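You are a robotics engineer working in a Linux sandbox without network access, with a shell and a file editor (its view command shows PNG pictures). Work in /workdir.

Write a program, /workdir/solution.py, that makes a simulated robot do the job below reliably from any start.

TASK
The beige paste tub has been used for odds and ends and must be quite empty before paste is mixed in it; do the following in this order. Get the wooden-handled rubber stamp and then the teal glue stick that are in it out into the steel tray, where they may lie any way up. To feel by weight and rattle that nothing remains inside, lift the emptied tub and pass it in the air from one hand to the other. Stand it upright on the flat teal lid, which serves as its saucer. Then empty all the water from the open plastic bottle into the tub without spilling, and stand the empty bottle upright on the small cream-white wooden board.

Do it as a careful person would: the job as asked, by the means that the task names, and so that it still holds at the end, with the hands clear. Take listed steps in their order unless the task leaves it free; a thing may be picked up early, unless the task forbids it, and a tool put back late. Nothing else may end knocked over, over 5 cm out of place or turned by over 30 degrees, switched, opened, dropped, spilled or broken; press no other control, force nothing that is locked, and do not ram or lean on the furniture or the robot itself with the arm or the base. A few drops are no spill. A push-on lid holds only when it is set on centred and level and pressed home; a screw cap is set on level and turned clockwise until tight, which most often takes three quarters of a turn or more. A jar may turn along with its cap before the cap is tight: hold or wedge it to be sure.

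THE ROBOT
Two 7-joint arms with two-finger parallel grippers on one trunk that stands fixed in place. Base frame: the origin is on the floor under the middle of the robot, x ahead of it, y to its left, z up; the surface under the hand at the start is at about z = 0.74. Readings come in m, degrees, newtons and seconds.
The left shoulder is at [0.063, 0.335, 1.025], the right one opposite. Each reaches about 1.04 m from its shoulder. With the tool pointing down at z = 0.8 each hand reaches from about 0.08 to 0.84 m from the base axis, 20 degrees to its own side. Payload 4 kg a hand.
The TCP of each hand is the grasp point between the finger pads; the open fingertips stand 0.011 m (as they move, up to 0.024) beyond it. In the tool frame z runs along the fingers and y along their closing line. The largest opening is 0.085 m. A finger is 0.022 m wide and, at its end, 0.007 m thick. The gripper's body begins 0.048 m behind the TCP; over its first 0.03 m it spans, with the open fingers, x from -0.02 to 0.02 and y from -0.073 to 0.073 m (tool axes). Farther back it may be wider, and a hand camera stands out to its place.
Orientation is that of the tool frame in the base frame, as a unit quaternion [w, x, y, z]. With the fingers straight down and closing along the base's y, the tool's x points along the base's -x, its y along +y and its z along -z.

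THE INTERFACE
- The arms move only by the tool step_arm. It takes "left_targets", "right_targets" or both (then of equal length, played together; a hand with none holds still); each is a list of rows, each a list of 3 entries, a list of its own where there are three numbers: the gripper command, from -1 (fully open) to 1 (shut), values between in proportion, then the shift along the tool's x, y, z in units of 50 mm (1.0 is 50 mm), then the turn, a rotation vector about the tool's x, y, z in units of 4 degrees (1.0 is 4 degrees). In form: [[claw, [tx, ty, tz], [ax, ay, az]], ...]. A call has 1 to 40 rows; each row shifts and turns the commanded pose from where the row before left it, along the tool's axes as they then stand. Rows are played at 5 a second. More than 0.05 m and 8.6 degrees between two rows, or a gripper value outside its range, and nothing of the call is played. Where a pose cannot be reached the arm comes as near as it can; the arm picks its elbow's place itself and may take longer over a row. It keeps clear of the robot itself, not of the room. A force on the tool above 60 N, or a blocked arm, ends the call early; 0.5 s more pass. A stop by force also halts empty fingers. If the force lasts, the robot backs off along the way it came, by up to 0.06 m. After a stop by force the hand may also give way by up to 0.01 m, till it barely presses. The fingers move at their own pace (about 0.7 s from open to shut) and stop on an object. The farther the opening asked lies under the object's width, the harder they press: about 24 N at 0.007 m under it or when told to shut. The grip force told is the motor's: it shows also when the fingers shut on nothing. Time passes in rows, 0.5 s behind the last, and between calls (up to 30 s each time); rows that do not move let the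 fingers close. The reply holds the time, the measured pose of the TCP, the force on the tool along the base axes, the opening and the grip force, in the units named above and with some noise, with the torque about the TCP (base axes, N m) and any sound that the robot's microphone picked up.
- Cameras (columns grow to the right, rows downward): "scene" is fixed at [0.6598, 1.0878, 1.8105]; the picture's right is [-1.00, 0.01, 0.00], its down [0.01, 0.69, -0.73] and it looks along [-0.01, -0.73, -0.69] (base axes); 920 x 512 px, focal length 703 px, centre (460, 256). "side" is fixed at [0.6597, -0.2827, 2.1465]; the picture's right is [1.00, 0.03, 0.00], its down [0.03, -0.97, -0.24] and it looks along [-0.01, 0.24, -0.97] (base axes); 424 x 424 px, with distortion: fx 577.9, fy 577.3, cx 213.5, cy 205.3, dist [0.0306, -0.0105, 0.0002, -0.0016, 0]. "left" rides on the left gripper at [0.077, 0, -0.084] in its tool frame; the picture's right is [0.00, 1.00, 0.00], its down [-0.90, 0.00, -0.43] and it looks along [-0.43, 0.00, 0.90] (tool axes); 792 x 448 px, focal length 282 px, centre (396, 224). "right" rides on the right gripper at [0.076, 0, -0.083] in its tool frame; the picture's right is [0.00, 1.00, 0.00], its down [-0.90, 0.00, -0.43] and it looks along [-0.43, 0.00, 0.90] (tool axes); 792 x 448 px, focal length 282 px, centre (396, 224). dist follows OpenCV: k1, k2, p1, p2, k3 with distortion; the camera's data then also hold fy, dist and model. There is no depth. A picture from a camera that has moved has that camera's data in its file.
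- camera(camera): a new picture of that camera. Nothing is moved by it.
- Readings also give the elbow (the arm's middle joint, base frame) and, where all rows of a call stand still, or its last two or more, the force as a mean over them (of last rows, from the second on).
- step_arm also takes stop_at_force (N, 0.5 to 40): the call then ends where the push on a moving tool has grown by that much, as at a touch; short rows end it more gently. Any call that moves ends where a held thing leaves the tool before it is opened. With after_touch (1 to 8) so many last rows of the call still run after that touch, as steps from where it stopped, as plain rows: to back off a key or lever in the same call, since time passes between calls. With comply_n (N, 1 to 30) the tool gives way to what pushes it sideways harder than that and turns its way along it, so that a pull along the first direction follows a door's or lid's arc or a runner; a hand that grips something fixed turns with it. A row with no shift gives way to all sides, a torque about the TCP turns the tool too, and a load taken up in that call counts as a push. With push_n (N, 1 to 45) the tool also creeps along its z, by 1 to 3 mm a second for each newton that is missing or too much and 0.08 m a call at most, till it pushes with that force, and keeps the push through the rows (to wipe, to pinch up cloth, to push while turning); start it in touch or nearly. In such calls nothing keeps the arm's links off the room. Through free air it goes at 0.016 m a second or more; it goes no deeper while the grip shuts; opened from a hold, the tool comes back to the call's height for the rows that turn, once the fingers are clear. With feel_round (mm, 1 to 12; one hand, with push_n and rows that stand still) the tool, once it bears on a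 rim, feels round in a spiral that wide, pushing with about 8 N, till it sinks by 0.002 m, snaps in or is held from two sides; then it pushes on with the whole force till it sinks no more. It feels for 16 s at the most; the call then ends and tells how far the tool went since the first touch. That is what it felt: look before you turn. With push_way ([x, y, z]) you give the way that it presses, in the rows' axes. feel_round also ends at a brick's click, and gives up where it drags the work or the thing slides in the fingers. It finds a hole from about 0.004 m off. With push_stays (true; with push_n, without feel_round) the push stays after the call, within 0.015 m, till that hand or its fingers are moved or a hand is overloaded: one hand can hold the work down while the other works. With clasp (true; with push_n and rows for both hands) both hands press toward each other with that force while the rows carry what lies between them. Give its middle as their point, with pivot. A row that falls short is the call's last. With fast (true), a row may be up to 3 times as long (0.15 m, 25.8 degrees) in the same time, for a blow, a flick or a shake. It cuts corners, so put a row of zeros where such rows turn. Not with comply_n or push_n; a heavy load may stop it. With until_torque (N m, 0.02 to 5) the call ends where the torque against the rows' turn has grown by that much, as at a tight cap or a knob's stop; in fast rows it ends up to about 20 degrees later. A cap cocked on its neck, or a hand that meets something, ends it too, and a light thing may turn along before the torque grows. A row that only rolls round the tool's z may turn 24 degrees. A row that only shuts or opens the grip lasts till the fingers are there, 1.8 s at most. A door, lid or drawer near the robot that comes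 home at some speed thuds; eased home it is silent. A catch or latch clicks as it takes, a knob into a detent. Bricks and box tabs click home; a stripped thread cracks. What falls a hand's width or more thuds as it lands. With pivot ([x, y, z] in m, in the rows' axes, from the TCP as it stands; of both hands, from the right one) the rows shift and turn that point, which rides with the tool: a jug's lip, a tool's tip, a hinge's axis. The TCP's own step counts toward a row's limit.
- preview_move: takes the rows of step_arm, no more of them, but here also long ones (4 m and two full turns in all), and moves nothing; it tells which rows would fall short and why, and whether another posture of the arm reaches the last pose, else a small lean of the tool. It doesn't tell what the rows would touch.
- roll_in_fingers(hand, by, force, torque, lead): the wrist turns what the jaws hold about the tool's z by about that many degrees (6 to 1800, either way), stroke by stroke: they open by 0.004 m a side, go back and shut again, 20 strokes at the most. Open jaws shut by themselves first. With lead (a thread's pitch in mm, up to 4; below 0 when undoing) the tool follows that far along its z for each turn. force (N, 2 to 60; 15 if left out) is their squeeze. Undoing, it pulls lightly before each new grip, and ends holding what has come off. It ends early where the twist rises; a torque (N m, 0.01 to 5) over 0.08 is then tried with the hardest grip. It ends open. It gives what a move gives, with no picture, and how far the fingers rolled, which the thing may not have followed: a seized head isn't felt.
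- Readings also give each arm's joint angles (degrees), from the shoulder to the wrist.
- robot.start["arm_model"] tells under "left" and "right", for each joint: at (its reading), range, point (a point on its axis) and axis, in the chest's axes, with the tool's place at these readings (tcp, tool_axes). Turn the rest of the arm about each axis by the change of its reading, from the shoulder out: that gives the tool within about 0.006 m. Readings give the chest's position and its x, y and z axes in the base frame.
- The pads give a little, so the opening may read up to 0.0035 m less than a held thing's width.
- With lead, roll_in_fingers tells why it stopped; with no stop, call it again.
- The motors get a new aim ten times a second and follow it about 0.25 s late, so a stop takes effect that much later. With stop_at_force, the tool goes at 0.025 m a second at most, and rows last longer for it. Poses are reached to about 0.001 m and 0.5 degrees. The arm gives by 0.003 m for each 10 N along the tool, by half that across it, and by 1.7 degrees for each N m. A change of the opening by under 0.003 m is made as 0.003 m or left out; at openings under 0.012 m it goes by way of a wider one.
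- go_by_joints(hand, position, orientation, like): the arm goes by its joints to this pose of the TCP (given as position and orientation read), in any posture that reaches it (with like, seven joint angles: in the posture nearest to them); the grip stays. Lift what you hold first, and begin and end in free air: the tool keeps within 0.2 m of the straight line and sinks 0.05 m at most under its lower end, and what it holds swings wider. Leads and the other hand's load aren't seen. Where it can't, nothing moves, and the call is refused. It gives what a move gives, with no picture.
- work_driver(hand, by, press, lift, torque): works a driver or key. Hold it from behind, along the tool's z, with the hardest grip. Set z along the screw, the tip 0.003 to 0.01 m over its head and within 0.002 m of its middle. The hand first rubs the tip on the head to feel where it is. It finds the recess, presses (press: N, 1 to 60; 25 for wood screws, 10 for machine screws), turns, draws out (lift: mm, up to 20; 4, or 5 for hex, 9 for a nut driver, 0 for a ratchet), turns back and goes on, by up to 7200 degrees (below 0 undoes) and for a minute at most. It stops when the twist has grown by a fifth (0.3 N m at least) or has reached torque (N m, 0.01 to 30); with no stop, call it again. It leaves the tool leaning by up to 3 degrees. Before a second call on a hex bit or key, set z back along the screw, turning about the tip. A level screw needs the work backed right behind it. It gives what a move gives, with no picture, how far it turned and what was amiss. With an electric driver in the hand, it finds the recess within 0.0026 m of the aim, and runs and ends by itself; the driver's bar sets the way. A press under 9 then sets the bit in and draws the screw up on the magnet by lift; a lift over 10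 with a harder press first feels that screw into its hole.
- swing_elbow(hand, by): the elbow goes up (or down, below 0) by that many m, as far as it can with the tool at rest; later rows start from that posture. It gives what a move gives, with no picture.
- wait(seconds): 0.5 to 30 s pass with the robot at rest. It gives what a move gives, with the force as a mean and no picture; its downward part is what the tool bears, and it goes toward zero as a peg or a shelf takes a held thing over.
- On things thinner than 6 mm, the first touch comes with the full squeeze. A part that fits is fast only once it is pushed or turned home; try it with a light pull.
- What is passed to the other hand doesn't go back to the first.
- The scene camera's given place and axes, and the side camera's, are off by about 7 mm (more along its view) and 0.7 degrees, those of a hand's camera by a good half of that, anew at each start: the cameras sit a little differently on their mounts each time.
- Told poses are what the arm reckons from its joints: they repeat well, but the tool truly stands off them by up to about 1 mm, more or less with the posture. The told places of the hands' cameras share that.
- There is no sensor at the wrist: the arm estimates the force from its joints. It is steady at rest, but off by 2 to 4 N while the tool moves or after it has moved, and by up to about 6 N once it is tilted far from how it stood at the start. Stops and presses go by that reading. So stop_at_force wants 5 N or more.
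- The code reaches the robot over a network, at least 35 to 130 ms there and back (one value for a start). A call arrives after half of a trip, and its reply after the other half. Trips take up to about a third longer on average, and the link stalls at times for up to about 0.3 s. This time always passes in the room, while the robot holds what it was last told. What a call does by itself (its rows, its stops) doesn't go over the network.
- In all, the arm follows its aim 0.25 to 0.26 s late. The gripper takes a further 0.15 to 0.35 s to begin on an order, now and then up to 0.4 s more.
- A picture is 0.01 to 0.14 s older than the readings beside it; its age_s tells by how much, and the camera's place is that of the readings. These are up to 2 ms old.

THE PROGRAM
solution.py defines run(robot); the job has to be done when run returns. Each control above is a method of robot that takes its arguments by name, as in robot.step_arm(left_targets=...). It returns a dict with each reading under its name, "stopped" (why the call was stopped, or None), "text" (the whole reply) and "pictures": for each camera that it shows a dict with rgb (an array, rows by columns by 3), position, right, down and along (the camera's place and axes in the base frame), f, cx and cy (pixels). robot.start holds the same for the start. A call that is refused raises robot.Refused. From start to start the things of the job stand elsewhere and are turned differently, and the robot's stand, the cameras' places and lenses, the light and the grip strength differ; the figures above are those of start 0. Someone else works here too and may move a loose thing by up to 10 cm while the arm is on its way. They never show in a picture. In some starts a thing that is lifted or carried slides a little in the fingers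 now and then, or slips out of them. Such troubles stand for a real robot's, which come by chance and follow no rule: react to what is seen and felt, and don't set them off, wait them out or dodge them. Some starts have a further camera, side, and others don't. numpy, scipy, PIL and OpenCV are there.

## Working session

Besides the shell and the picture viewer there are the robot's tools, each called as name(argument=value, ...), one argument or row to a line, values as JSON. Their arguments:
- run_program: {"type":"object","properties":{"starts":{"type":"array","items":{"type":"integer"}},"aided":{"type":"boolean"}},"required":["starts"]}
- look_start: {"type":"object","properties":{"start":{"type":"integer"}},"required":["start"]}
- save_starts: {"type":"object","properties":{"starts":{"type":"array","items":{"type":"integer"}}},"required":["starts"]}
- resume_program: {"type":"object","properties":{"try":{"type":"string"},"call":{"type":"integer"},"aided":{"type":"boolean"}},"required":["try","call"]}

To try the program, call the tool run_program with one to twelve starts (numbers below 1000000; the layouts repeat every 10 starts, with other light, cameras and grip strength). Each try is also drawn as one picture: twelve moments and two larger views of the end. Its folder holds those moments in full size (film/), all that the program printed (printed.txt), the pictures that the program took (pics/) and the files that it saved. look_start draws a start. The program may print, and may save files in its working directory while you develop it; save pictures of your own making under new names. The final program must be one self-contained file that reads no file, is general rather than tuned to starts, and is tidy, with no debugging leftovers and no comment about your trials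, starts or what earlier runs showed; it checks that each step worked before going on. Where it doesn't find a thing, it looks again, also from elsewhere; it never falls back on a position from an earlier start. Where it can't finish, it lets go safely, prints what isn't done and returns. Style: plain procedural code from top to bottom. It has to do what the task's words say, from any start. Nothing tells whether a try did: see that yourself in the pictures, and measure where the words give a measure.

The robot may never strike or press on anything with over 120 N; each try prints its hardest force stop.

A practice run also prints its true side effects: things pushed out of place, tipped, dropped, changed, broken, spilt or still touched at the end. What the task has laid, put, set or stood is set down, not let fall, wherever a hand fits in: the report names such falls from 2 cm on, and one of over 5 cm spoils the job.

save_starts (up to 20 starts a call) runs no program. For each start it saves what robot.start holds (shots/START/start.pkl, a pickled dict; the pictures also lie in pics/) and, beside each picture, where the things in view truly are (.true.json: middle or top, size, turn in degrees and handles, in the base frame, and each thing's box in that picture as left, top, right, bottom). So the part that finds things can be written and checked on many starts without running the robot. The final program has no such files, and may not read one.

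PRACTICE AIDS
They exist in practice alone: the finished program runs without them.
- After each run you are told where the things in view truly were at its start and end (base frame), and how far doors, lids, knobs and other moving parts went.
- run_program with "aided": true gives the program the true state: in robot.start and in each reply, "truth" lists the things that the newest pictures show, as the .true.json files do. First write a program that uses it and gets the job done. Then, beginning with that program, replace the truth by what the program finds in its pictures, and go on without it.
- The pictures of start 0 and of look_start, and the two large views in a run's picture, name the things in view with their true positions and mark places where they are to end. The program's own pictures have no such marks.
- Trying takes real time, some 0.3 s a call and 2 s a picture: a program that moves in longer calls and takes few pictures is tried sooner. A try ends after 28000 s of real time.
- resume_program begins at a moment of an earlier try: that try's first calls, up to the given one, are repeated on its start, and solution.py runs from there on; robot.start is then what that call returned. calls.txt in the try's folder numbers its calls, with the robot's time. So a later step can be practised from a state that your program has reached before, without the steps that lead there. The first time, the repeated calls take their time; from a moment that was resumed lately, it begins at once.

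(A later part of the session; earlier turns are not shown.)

View /workdir/v/scene0.png

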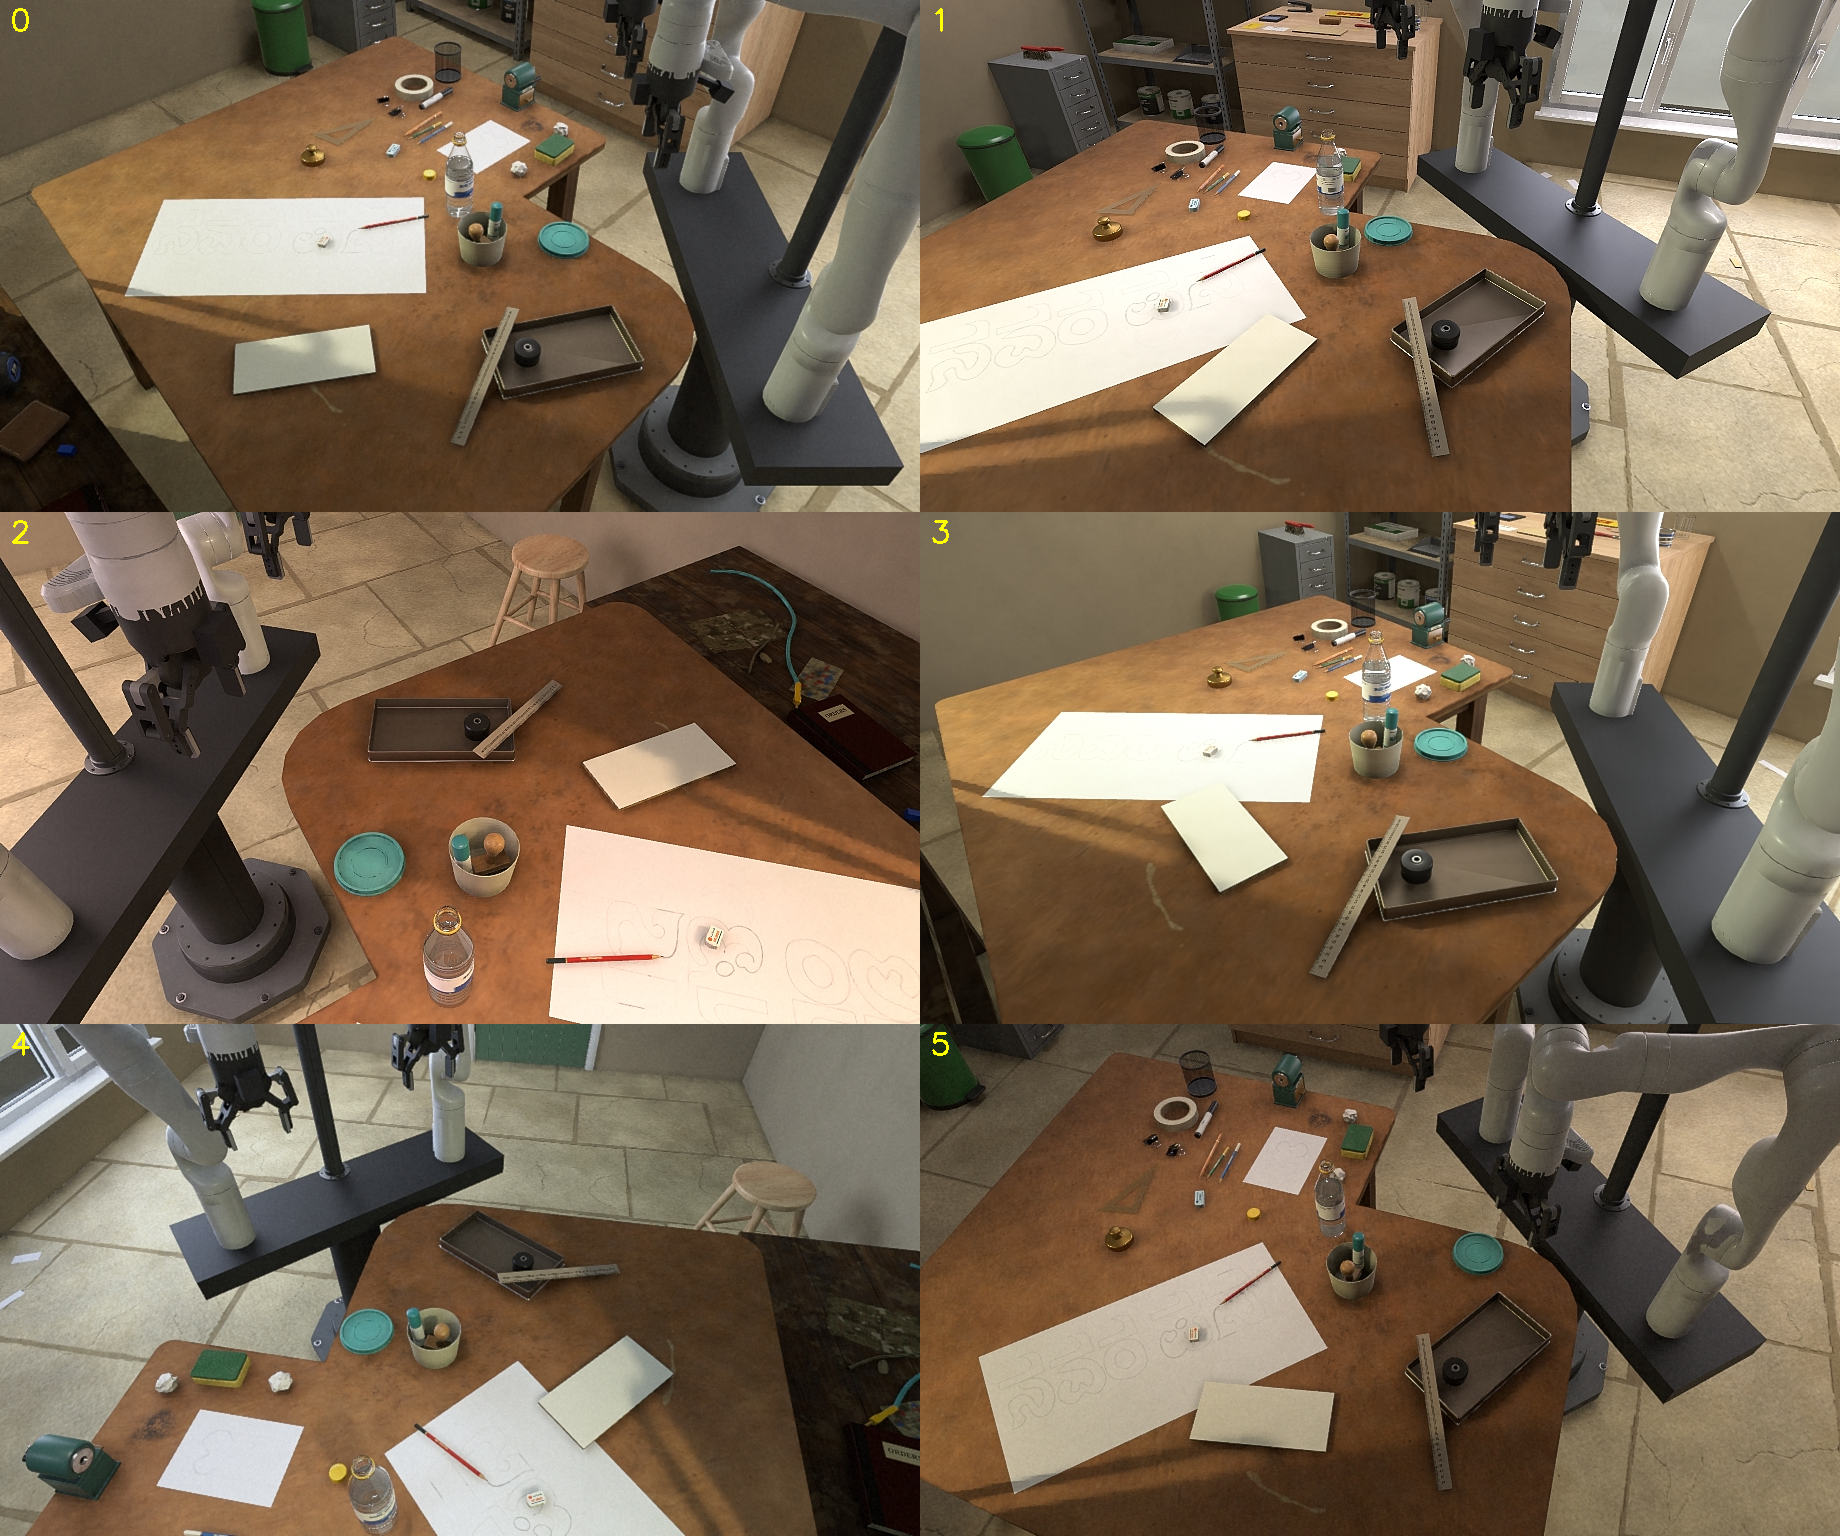

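View /workdir/v/scene1.png

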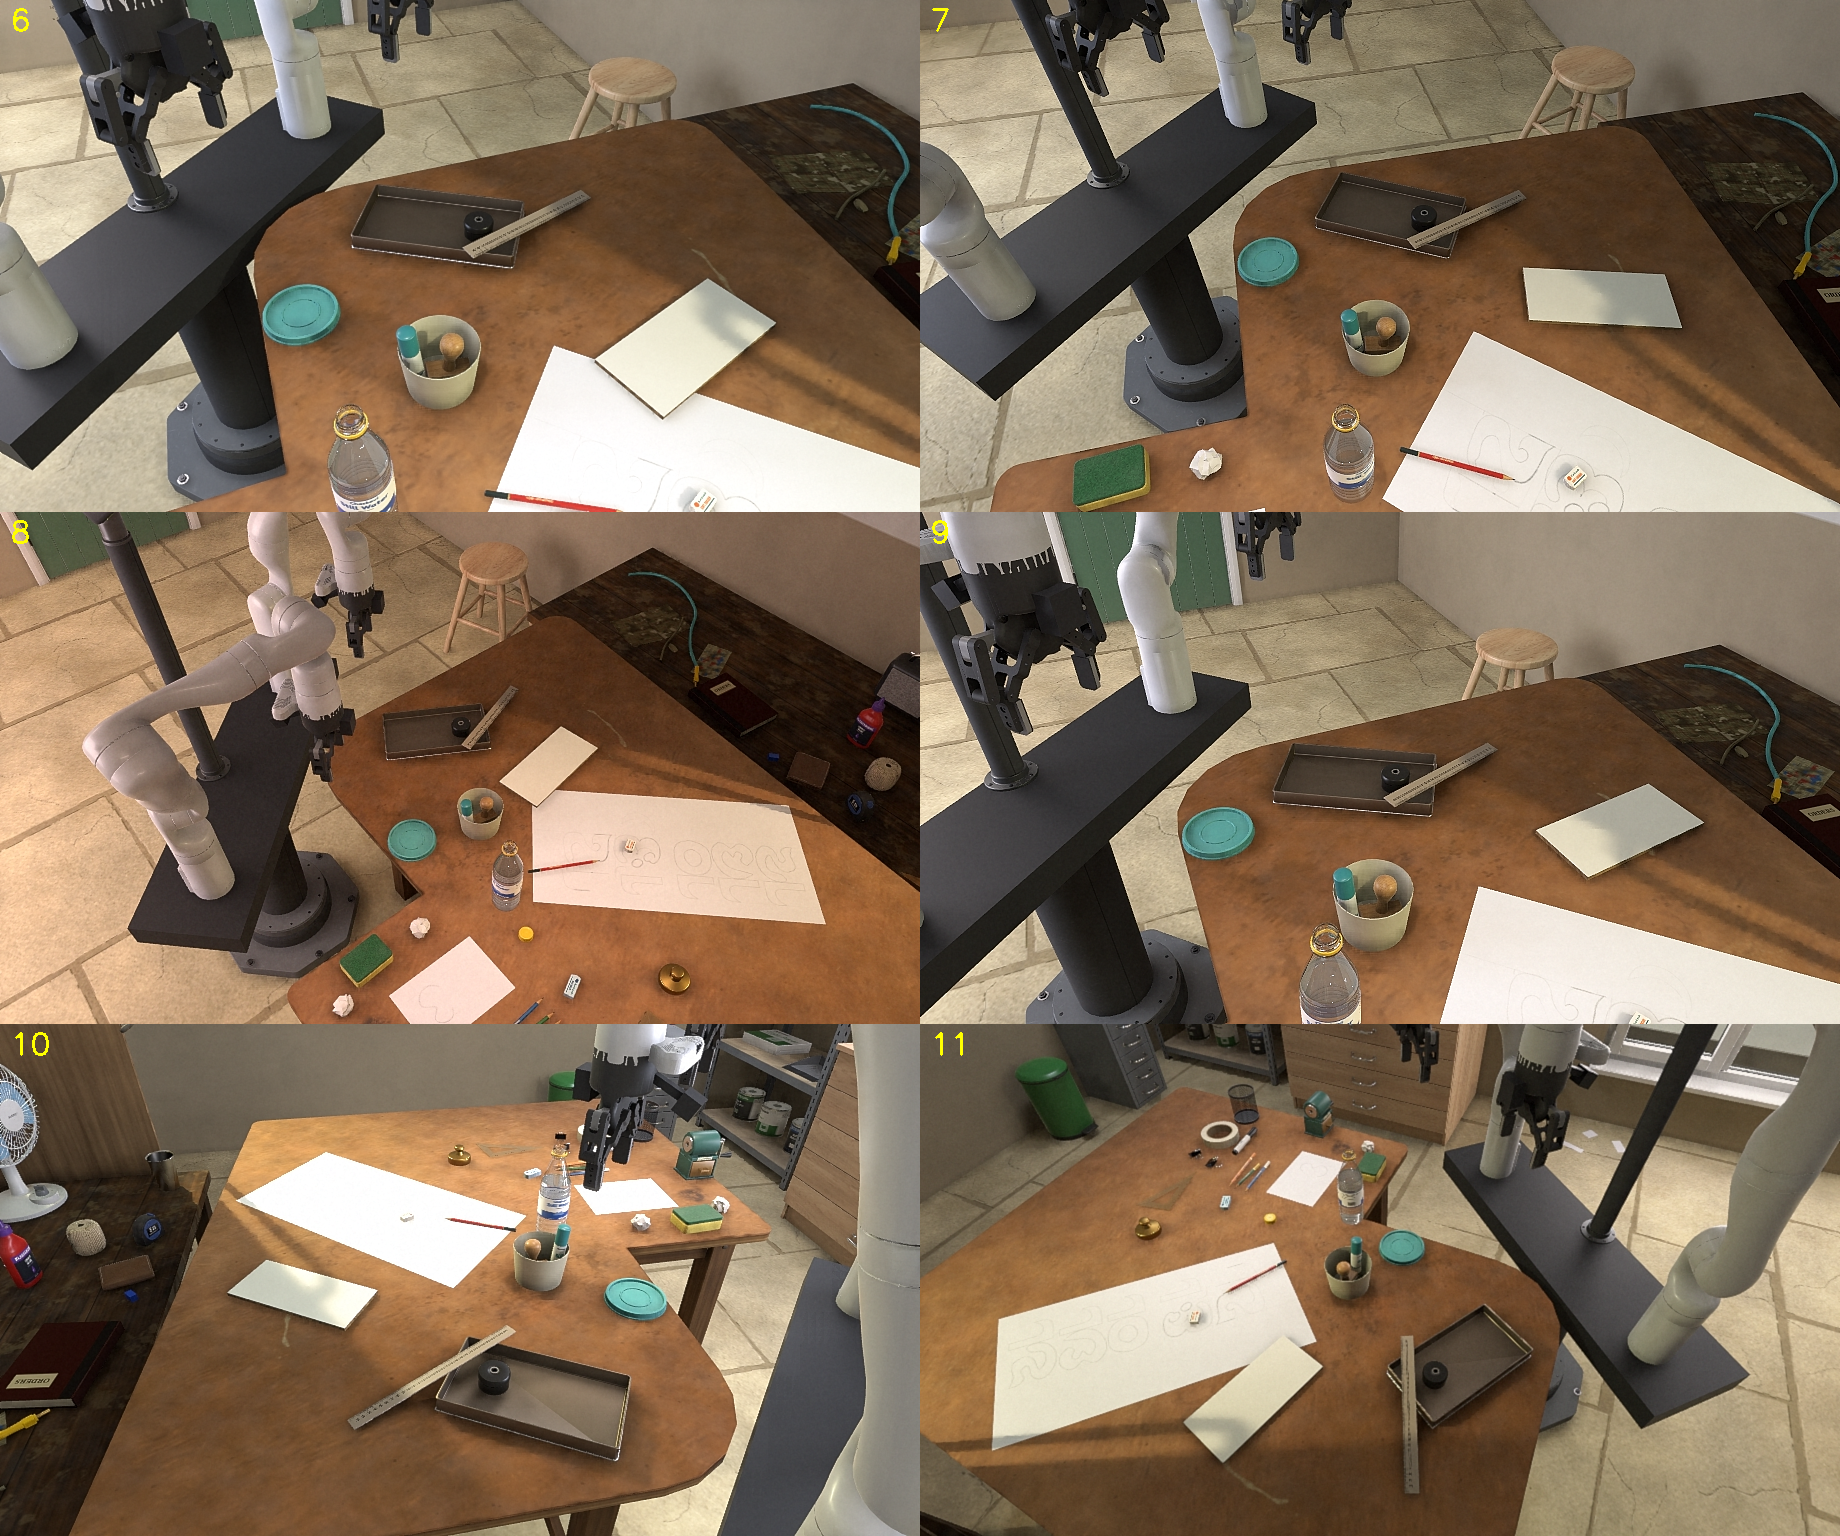

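View /workdir/v/right0.png

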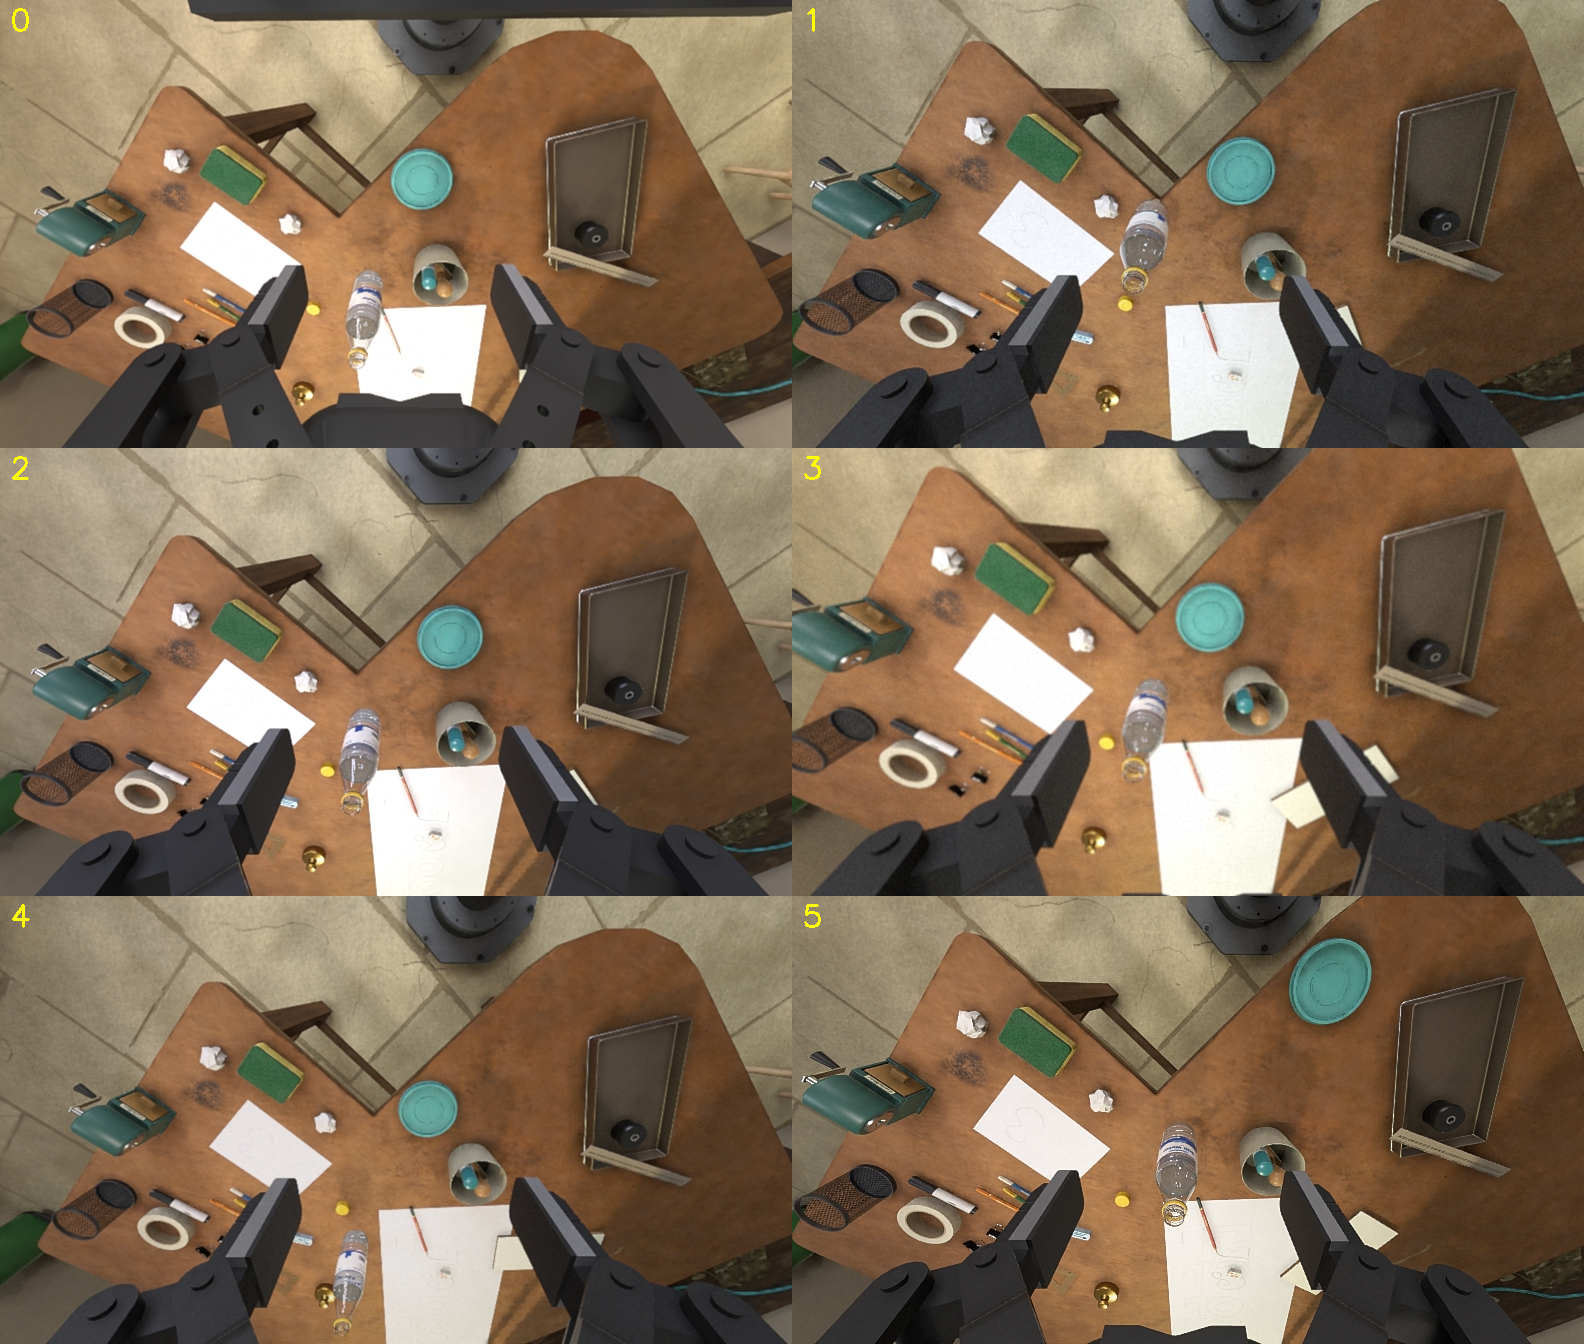

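```bash
cd /workdir; cat > base.py <<'E'
import numpy as np, cv2, pickle, time
from scipy.spatial.transform import Rotation as Rot
def q2R(q): return Rot.from_quat([q[1],q[2],q[3],q[0]]).as_matrix()
def R2q(R):
    q=Rot.from_matrix(R).as_quat(); return [float(q[3]),float(q[0]),float(q[1]),float(q[2])]
def Rz(d): return Rot.from_euler('z',d,degrees=True).as_matrix()
def Ry(d): return Rot.from_euler('y',d,degrees=True).as_matrix()
def Rx(d): return Rot.from_euler('x',d,degrees=True).as_matrix()
DOWN=np.diag([-1.,1,-1])
S={}
def note(r):
    S['r']=r; return r
def pose(h):
    r=S['r']; return np.array(r[h+'_position']),q2R(r[h+'_orientation'])
def rows_to(p0,R0,p1,R1,g,dl=0.04,da=8):
    rv=Rot.from_matrix(R0.T@R1).as_rotvec()
    n=int(max(1,np.ceil(np.linalg.norm(p1-p0)/dl),np.ceil(np.degrees(np.linalg.norm(rv))/da)))
    rows=[];R=R0
    for i in range(n):
        rows.append([g,(R.T@(p1-p0)/n/0.05).tolist(),(np.degrees(rv)/n/4).tolist()])
        R=R@Rot.from_rotvec(rv/n).as_matrix()
    return rows
def move(robot,h,p,R,g,dl=0.04,da=8,**k):
    p0,R0=pose(h)
    rows=rows_to(p0,R0,np.array(p,float),R,g,dl,da)
    for i in range(0,len(rows),40):
        r=note(robot.step_arm(**{h+'_targets':rows[i:i+40]},**k))
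        if r['stopped']: break
    p1,R1=pose(h)
    print('move',h,np.round(p,3),'err',np.round(p1-p,4),round(np.degrees(Rot.from_matrix(R1.T@R).magnitude()),2),r['stopped'],'t',r['t'],'w',r[h+'_gripper_width'],'F',r[h+'_wrist_force'],'q',r[h+'_joint angles'],list(r['pictures']))
    return r
N=[0]
def snap(robot,c,tag=''):
    r=robot.camera(camera=c)
    N[0]+=1
    pickle.dump(r,open(f'snap{N[0]:02d}_{c}{tag}.pkl','wb'))
    return r
def truth(r,name):
    for t in r.get('truth',[]):
        if t['name']==name and 'centre' in t: return t
E
cat > ex1.py <<'E'
def run(robot):
    note(robot.start)
    print([a for a in dir(robot) if not a.startswith('_')])
    print(robot.start.get('truth'))
    tub=np.array([0.611,-0.071,0.815])
    r=move(robot,'right',tub+[0.03,0,0.13],DOWN,-1)
    print(r['text']); print(r.keys())
    r=snap(robot,'right'); print(r['text']); print(r.keys())
    snap(robot,'scene')
    move(robot,'right',tub+[0.0,0,0.07],DOWN,-1); snap(robot,'right')
    move(robot,'right',tub+[0.077,0,0.075],DOWN,-1); snap(robot,'right')
    move(robot,'right',tub+[0.0,0.06,0.085],Rz(90)@DOWN,-1); snap(robot,'right')
    snap(robot,'scene')
    # left hand looks from the side
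    R=Rz(-50)@Ry(-70)@DOWN
    print(R)
    move(robot,'right',[0.45,-0.35,1.1],DOWN,-1)
    rows=rows_to(*pose('left'),np.array([0.53,0.03,0.87]),R,-1)
    print(robot.preview_move(left_targets=rows))
    move(robot,'left',[0.53,0.03,0.87],R,-1); snap(robot,'left'); snap(robot,'scene'); snap(robot,'side')
    move(robot,'left',[0.55,-0.1,0.90],R,-1); snap(robot,'left')
    r=robot.wait(seconds=1); print(r['text'])
E
cat base.py ex1.py > solution.py
```

```text
(no output)
```

run_program(
  starts=[0],
  aided=true,
)

```text
start 0: the program ran to its end; ended at 19 s after 19 calls; force stops 0; side effects: none; picture: runs/002_start0/film.png
truly, at the start (base frame, m): rubber stamp middle [0.623, -0.063, 0.791], turned -142.0 degrees; steel tray top [0.466, 0.218, 0.744], turned -166.0 degrees; glue stick middle [0.583, -0.095, 0.808], turned -139.0 degrees; paste tub middle [0.611, -0.071, 0.778], turned -140.0 degrees; tub lid middle [0.424, -0.108, 0.746], turned -142.0 degrees; water bottle middle [0.66, -0.219, 0.846], turned -131.0 degrees; primed board middle [0.958, 0.234, 0.744], turned -169.0 degrees; steel tray middle [0.466, 0.218, 0.753], turned -166.0 degrees
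truly, at the end (base frame, m): rubber stamp middle [0.623, -0.063, 0.791], turned -142.0 degrees; steel tray top [0.466, 0.218, 0.744], turned -166.0 degrees; glue stick middle [0.583, -0.095, 0.808], turned -139.0 degrees; paste tub middle [0.611, -0.071, 0.778], turned -140.0 degrees; tub lid middle [0.424, -0.108, 0.746], turned -142.0 degrees; water bottle middle [0.66, -0.219, 0.846], turned -131.0 degrees; primed board middle [0.958, 0.234, 0.744], turned -169.0 degrees; paper ball middle [0.509, -0.367, 0.757]; HB pencil middle [0.814, -0.172, 0.744], turned -164.0 degrees; lid middle [0.735, -0.354, 0.746], turned -135.0 degrees; pot sharpener middle [0.532, 0.231, 0.76], turned -135.0 degrees; sponge middle [0.41, -0.453, 0.756]; steel tray middle [0.466, 0.218, 0.753], turned -166.0 degrees; paper ball middle [0.383, -0.551, 0.755]; ruler middle [0.611, 0.28, 0.764], turned -112.0 degrees; practice sheet middle [0.593, -0.494, 0.74], its own corners [[0.615, -0.368, 0.74], [0.467, -0.516, 0.74], [0.571, -0.621, 0.74], [0.72, -0.472, 0.74]], 100% lying open
16, 0.116, 0.013], 'yaw': -142.0, 'tilt': 0, 'foot_top_z': [0.74, 0.753]}, {'name': 'water bottle', 'centre': [0.66, -0.219, 0.846], 'size': [0.064, 0.064, 0.213], 'yaw': -131.0, 'tilt': 0, 'foot_top_z': [0.74, 0.953]}, {'name': 'primed board', 'centre': [0.958, 0.234, 0.744], 'size': [0.26, 0.12, 0.008], 'yaw': -169.0, 'tilt': 0, 'foot_top_z': [0.74, 0.748]}, {'name': 'paper ball', 'centre': [0.509, -0.367, 0.757], 'corners': [[0.528, -0.368, 0.755], [0.521, -0.347, 0.761], [0.488, -0.367, 0.757], [0.501, -0.385, 0.755]], 'top_z': 0.775}, {'name': 'sponge', 'centre': [0.41, -0.453, 0.756], 'corners': [[0.403, -0.506, 0.743], [0.462, -0.438, 0.743], [0.417, -0.399, 0.743], [0.358, -0.467, 0.757]], 'top_z':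 0.772}, {'name': 'paper ball', 'centre': [0.383, -0.551, 0.755], 'corners': [[0.386, -0.571, 0.759], [0.401, -0.544, 0.755], [0.371, -0.538, 0.755], [0.365, -0.564, 0.753]], 'top_z': 0.774}, {'name': 'practice sheet', 'centre': [0.593, -0.494, 0.74], 'corners': [[0.571, -0.621, 0.74], [0.72, -0.472, 0.74], [0.615, -0.368, 0.74], [0.467, -0.516, 0.74]], 'top_z': 0.74, 'own_corners': [[0.615, -0.368, 0.74], [0.467, -0.516, 0.74], [0.571, -0.621, 0.74], [0.72, -0.472, 0.74]], 'lies_open': 1.0}, {'name': 'steel tray', 'centre': [0.466, 0.218, 0.753], 'size': [0.275, 0.15, 0.027], 'yaw': -166.0, 'tilt': 0, 'foot_top_z': [0.74, 0.767]}], 'pictures': {}}
move left [0.53 0.03 0.87] err [ 0.0002 -0.0002  0.0004] 0.28 None t 15.9 w 0.0853 F [-4.3, 3.5, -2.6] q [24.7, 51.4, 12.8, 135.4, 35.1, -80.3, 174.9] []
move left [ 0.55 -0.1   0.9 ] err [-0.0001  0.0004  0.0003] 0.39 None t 17.6 w 0.0853 F [-5.2, 4.3, -1.3] q [50.9, 48.6, 23.5, 122.9, 21.6, -65.3, 158.6] []
t: 19.3
left_position: [0.5496, -0.0996, 0.9002]
left_orientation: [0.522, 0.346, 0.741, -0.243]
left_wrist_force: [-5.1, 4.2, -1.2]
left_mean force: [-5.13, 4.17, -1.22]
left_ft_torque: [-0.09, -0.3, 0.09]
left_gripper_width: 0.0853
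left_grasp_force: 0.1
left_joint angles: [50.9, 48.6, 23.4, 122.9, 21.6, -65.3, 158.7]
left_elbow: [0.2639, 0.0878, 1.301]
right_position: [0.4519, -0.3503, 1.1014]
right_orientation: [0.002, -0.003, 1.0, 0.0]
right_wrist_force: [-0.5, 2.4, 1.5]
right_mean force: [-0.46, 2.39, 1.57]
right_ft_torque: [-0.47, -0.09, -0.23]
right_gripper_width: 0.0853
right_grasp_force: 0.0
right_joint angles: [-51.0, 43.6, -101.8, 82.7, 44.1, 103.3, 137.9]
right_elbow: [0.2302, -0.5601, 1.3339]
chest position: [0.0001, 0.0, 1.0247]
chest axes: [[1.0, 0.0, 0.0], [0.0, 1.0, 0.0], [0.0, 0.0, 1.0]]
```

```bash
cd /workdir; ls runs/002_start0 runs/002_start0/pics; cut -c1-420 runs/002_start0/printed.txt | head -90; cat runs/002_start0/calls.txt | cut -c1-200
```

```text
runs/002_start0:
calls.txt
film
film.png
pics
printed.txt
snap01_right.pkl
snap02_scene.pkl
snap03_right.pkl
snap04_right.pkl
snap05_right.pkl
snap06_scene.pkl
snap07_left.pkl
snap08_scene.pkl
snap09_side.pkl
snap10_left.pkl
solution.py

runs/002_start0/pics:
000_left.json
000_left.png
000_right.json
000_right.png
000_scene.json
000_scene.png
000_side.json
000_side.png
002_right.json
002_right.png
003_scene.json
003_scene.png
005_right.json
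005_right.png
007_right.json
007_right.png
010_right.json
010_right.png
011_scene.json
011_scene.png
016_left.json
016_left.png
017_scene.json
017_scene.png
018_side.json
018_side.png
020_left.json
020_left.png
['Refused', 'start']
[{'name': 'rubber stamp', 'centre': [0.623, -0.063, 0.791], 'size': [0.062, 0.032, 0.078], 'yaw': -142.0, 'tilt': 6, 'foot_top_z': [0.749, 0.833], 'handles': [[0.625, -0.061, 0.813]]}, {'name': 'steel tray', 'top': [0.466, 0.218, 0.744], 'size': [0.259, 0.134], 'yaw': -166.0}, {'name': 'glue stick', 'centre': [0.583, -0.095, 0.808], 'size': [0.025, 0.024, 0.097], 'yaw': -139.0, 'tilt': 5, 'foot_top_z': [0.758, 0.857]
move right [ 0.641 -0.071  0.945] err [0.     0.0002 0.0001] 0.34 None t 2.6 w 0.0853 F [0.4, 0.7, 2.0] q [17.5, 52.0, -18.7, 45.7, 14.7, 84.3, 149.4] []
t: 2.6
left_position: [0.3486, 0.1419, 1.1701]
left_orientation: [0.001, -0.001, 1.0, 0.0]
left_wrist_force: [-0.4, -0.5, -0.1]
left_ft_torque: [0.05, -0.14, 0.04]
left_gripper_width: 0.0853
left_grasp_force: 0.0
left_joint angles: [32.4, 4.4, -0.6, 79.2, 0.1, 96.4, 147.0]
left_elbow: [0.0899, 0.317, 1.4442]
right_position: [0.641, -0.0708, 0.9451]
right_orientation: [-0.002, -0.002, 1.0, -0.001]
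right_wrist_force: [0.4, 0.7, 2.0]
right_ft_torque: [-0.17, 0.1, -0.09]
right_gripper_width: 0.0853
right_grasp_force: 0.2
right_joint angles: [17.5, 52.0, -18.7, 45.7, 14.7, 84.3, 149.4]
right_elbow: [0.377, -0.236, 1.2851]
right joints allow a turn about the tool's z of: [350.0, -30.0]
chest position: [0.0001, 0.0, 1.0247]
chest axes: [[1.0, 0.0, 0.0], [0.0, 1.0, 0.0], [0.0, 0.0, 1.0]]
dict_keys(['stopped', 'text', 't', 'left_position', 'left_orientation', 'left_wrist_force', 'left_ft_torque', 'left_gripper_width', 'left_grasp_force', 'left_joint angles', 'left_elbow', 'right_position', 'right_orientation', 'right_wrist_force', 'right_ft_torque', 'right_gripper_width', 'right_grasp_force', 'right_joint angles', 'right_elbow', "right joints allow a turn about the tool's z of", 'chest position', 'che
taken
dict_keys(['stopped', 'text', 'taken', 'truth', 'pictures'])
move right [ 0.611 -0.071  0.885] err [-0.0001 -0.0003  0.    ] 0.46 None t 3.9 w 0.0853 F [-0.3, -0.8, 3.4] q [17.2, 49.8, -17.7, 61.7, 14.3, 70.5, 146.0] []
move right [ 0.688 -0.071  0.89 ] err [0.0003 0.0002 0.0008] 0.28 None t 5.1 w 0.0853 F [-0.1, -0.4, 2.3] q [17.9, 61.8, -17.1, 34.3, 15.0, 85.2, 152.7] []
move right [ 0.611 -0.011  0.9  ] err [ 0.0339 -0.0274 -0.0059] 40.46 None t 8.2 w 0.0853 F [-1.0, -0.6, 2.3] q [8.7, 81.0, -107.4, 45.6, 95.9, 108.3, 175.0] []
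[[-0.21984631  0.76604444  0.60402277]
 [ 0.26200263  0.64278761 -0.71984631]
 [-0.93969262  0.         -0.34202014]]
move right [ 0.45 -0.35  1.1 ] err [ 0.0017 -0.0005  0.002 ] 0.49 None t 11.3 w 0.0853 F [-1.3, -0.5, 1.1] q [-51.1, 43.5, -101.8, 82.7, 44.1, 103.2, 137.9] []
{'stopped': None, 'text': 'every row is in reach', 'every row is in reach': '', 'truth': [{'name': 'rubber stamp', 'centre': [0.623, -0.063, 0.791], 'size': [0.062, 0.032, 0.078], 'yaw': -142.0, 'tilt': 6, 'foot_top_z': [0.749, 0.833], 'handles': [[0.625, -0.061, 0.813]]}, {'name': 'steel tray', 'top': [0.466, 0.218, 0.744], 'size': [0.259, 0.134], 'yaw': -166.0}, {'name': 'glue stick', 'centre': [0.583, -0.095, 0.80
move left [0.53 0.03 0.87] err [ 0.0002 -0.0002  0.0004] 0.28 None t 15.9 w 0.0853 F [-4.3, 3.5, -2.6] q [24.7, 51.4, 12.8, 135.4, 35.1, -80.3, 174.9] []
move left [ 0.55 -0.1   0.9 ] err [-0.0001  0.0004  0.0003] 0.39 None t 17.6 w 0.0853 F [-5.2, 4.3, -1.3] q [50.9, 48.6, 23.5, 122.9, 21.6, -65.3, 158.6] []
t: 19.3
left_position: [0.5496, -0.0996, 0.9002]
left_orientation: [0.522, 0.346, 0.741, -0.243]
left_wrist_force: [-5.1, 4.2, -1.2]
left_mean force: [-5.13, 4.17, -1.22]
left_ft_torque: [-0.09, -0.3, 0.09]
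left_gripper_width: 0.0853
left_grasp_force: 0.1
left_joint angles: [50.9, 48.6, 23.4, 122.9, 21.6, -65.3, 158.7]
left_elbow: [0.2639, 0.0878, 1.301]
right_position: [0.4519, -0.3503, 1.1014]
right_orientation: [0.002, -0.003, 1.0, 0.0]
right_wrist_force: [-0.5, 2.4, 1.5]
right_mean force: [-0.46, 2.39, 1.57]
right_ft_torque: [-0.47, -0.09, -0.23]
right_gripper_width: 0.0853
right_grasp_force: 0.0
right_joint angles: [-51.0, 43.6, -101.8, 82.7, 44.1, 103.3, 137.9]
right_elbow: [0.2302, -0.5601, 1.3339]
chest position: [0.0001, 0.0, 1.0247]
chest axes: [[1.0, 0.0, 0.0], [0.0, 1.0, 0.0], [0.0, 0.0, 1.0]]
1 2.6 s step_arm
2 2.7 s camera
3 2.8 s camera
4 3.9 s step_arm
5 4.0 s camera
6 5.1 s step_arm
7 5.2 s camera
8 8.2 s step_arm
9 8.3 s camera
10 8.4 s camera
11 11.3 s step_arm
12 11.4 s preview_move
13 15.9 s step_arm
14 16.0 s camera
15 16.1 s camera
16 16.2 s camera
17 17.6 s step_arm
18 17.7 s camera
19 19.3 s wait
```

View /workdir/runs/002_start0/film.png

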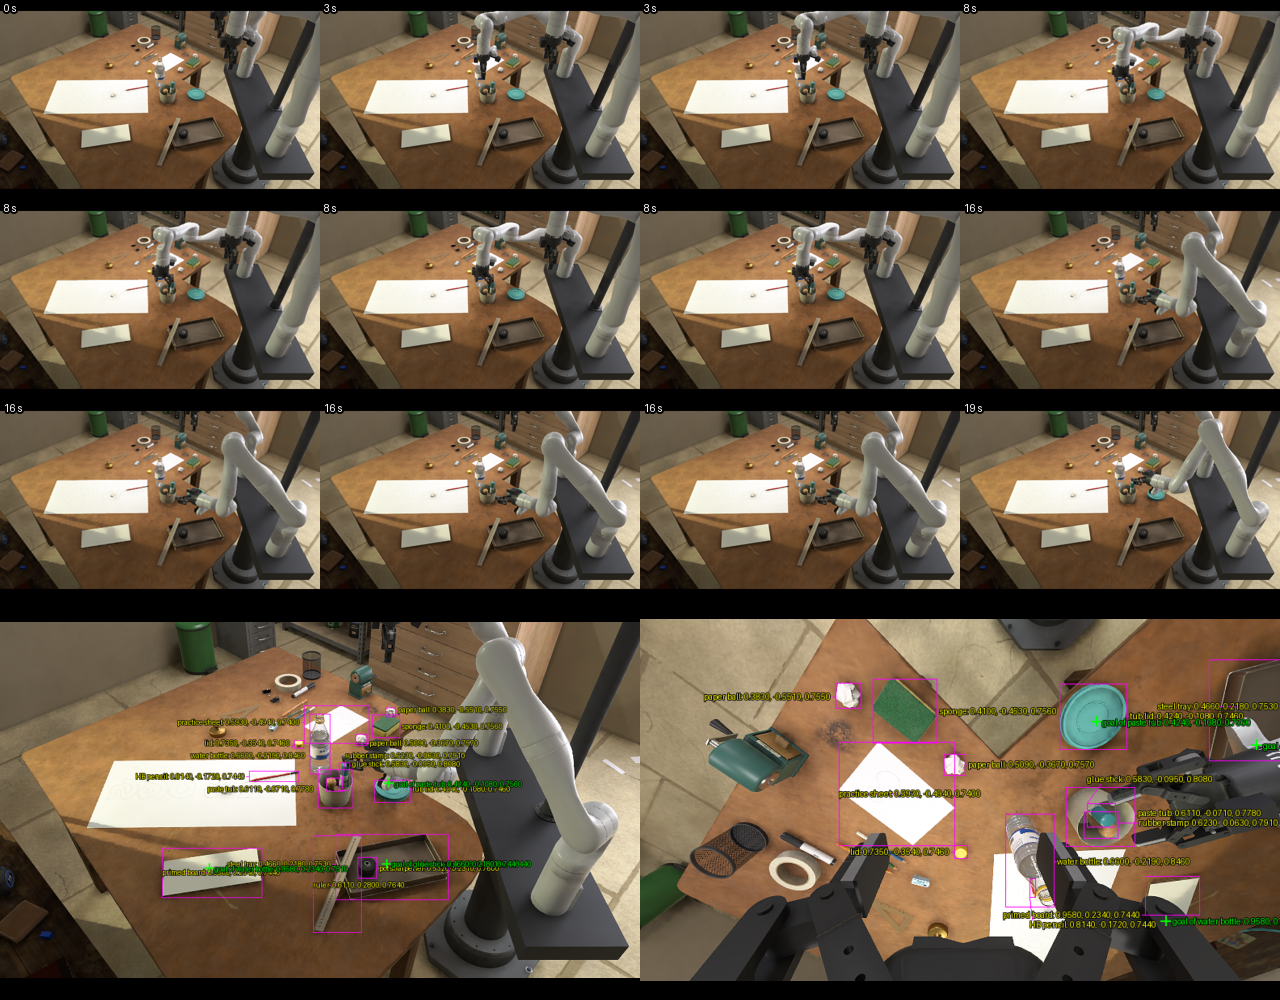

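```bash
cd /workdir; cat > m.py <<'E'
import sys,cv2,numpy as np
# usage: m.py out cols scale files...   (file may carry :x0,y0,x1,y1)
out=sys.argv[1];cols=int(sys.argv[2]);sc=float(sys.argv[3]);ims=[]
for f in sys.argv[4:]:
    b=None
    if ':' in f: f,b=f.split(':'); b=list(map(int,b.split(',')))
    im=cv2.imread(f)
    if b: im=im[b[1]:b[3],b[0]:b[2]]
    im=cv2.resize(im,None,fx=sc,fy=sc,interpolation=cv2.INTER_CUBIC if sc>1 else cv2.INTER_AREA)
    cv2.putText(im,'/'.join(f.split('/')[-3:]).replace('/pics','').replace('.png',''),(4,14),0,0.45,(0,255,255),1)
    ims.append(im)
H=max(i.shape[0] for i in ims);W=max(i.shape[1] for i in ims)
ims=[cv2.copyMakeBorder(i,0,H-i.shape[0],0,W-i.shape[1],0) for i in ims]
while len(ims)%cols: ims.append(np.zeros_like(ims[0]))
cv2.imwrite(out,np.vstack([np.hstack(ims[i:i+cols]) for i in range(0,len(ims),cols)]))
E
P=runs/002_start0/pics; python3 m.py v/a.png 2 1 $P/002_right.png $P/005_right.png $P/007_right.png $P/010_right.png $P/016_left.png $P/020_left.png
```

```text
(no output)
```

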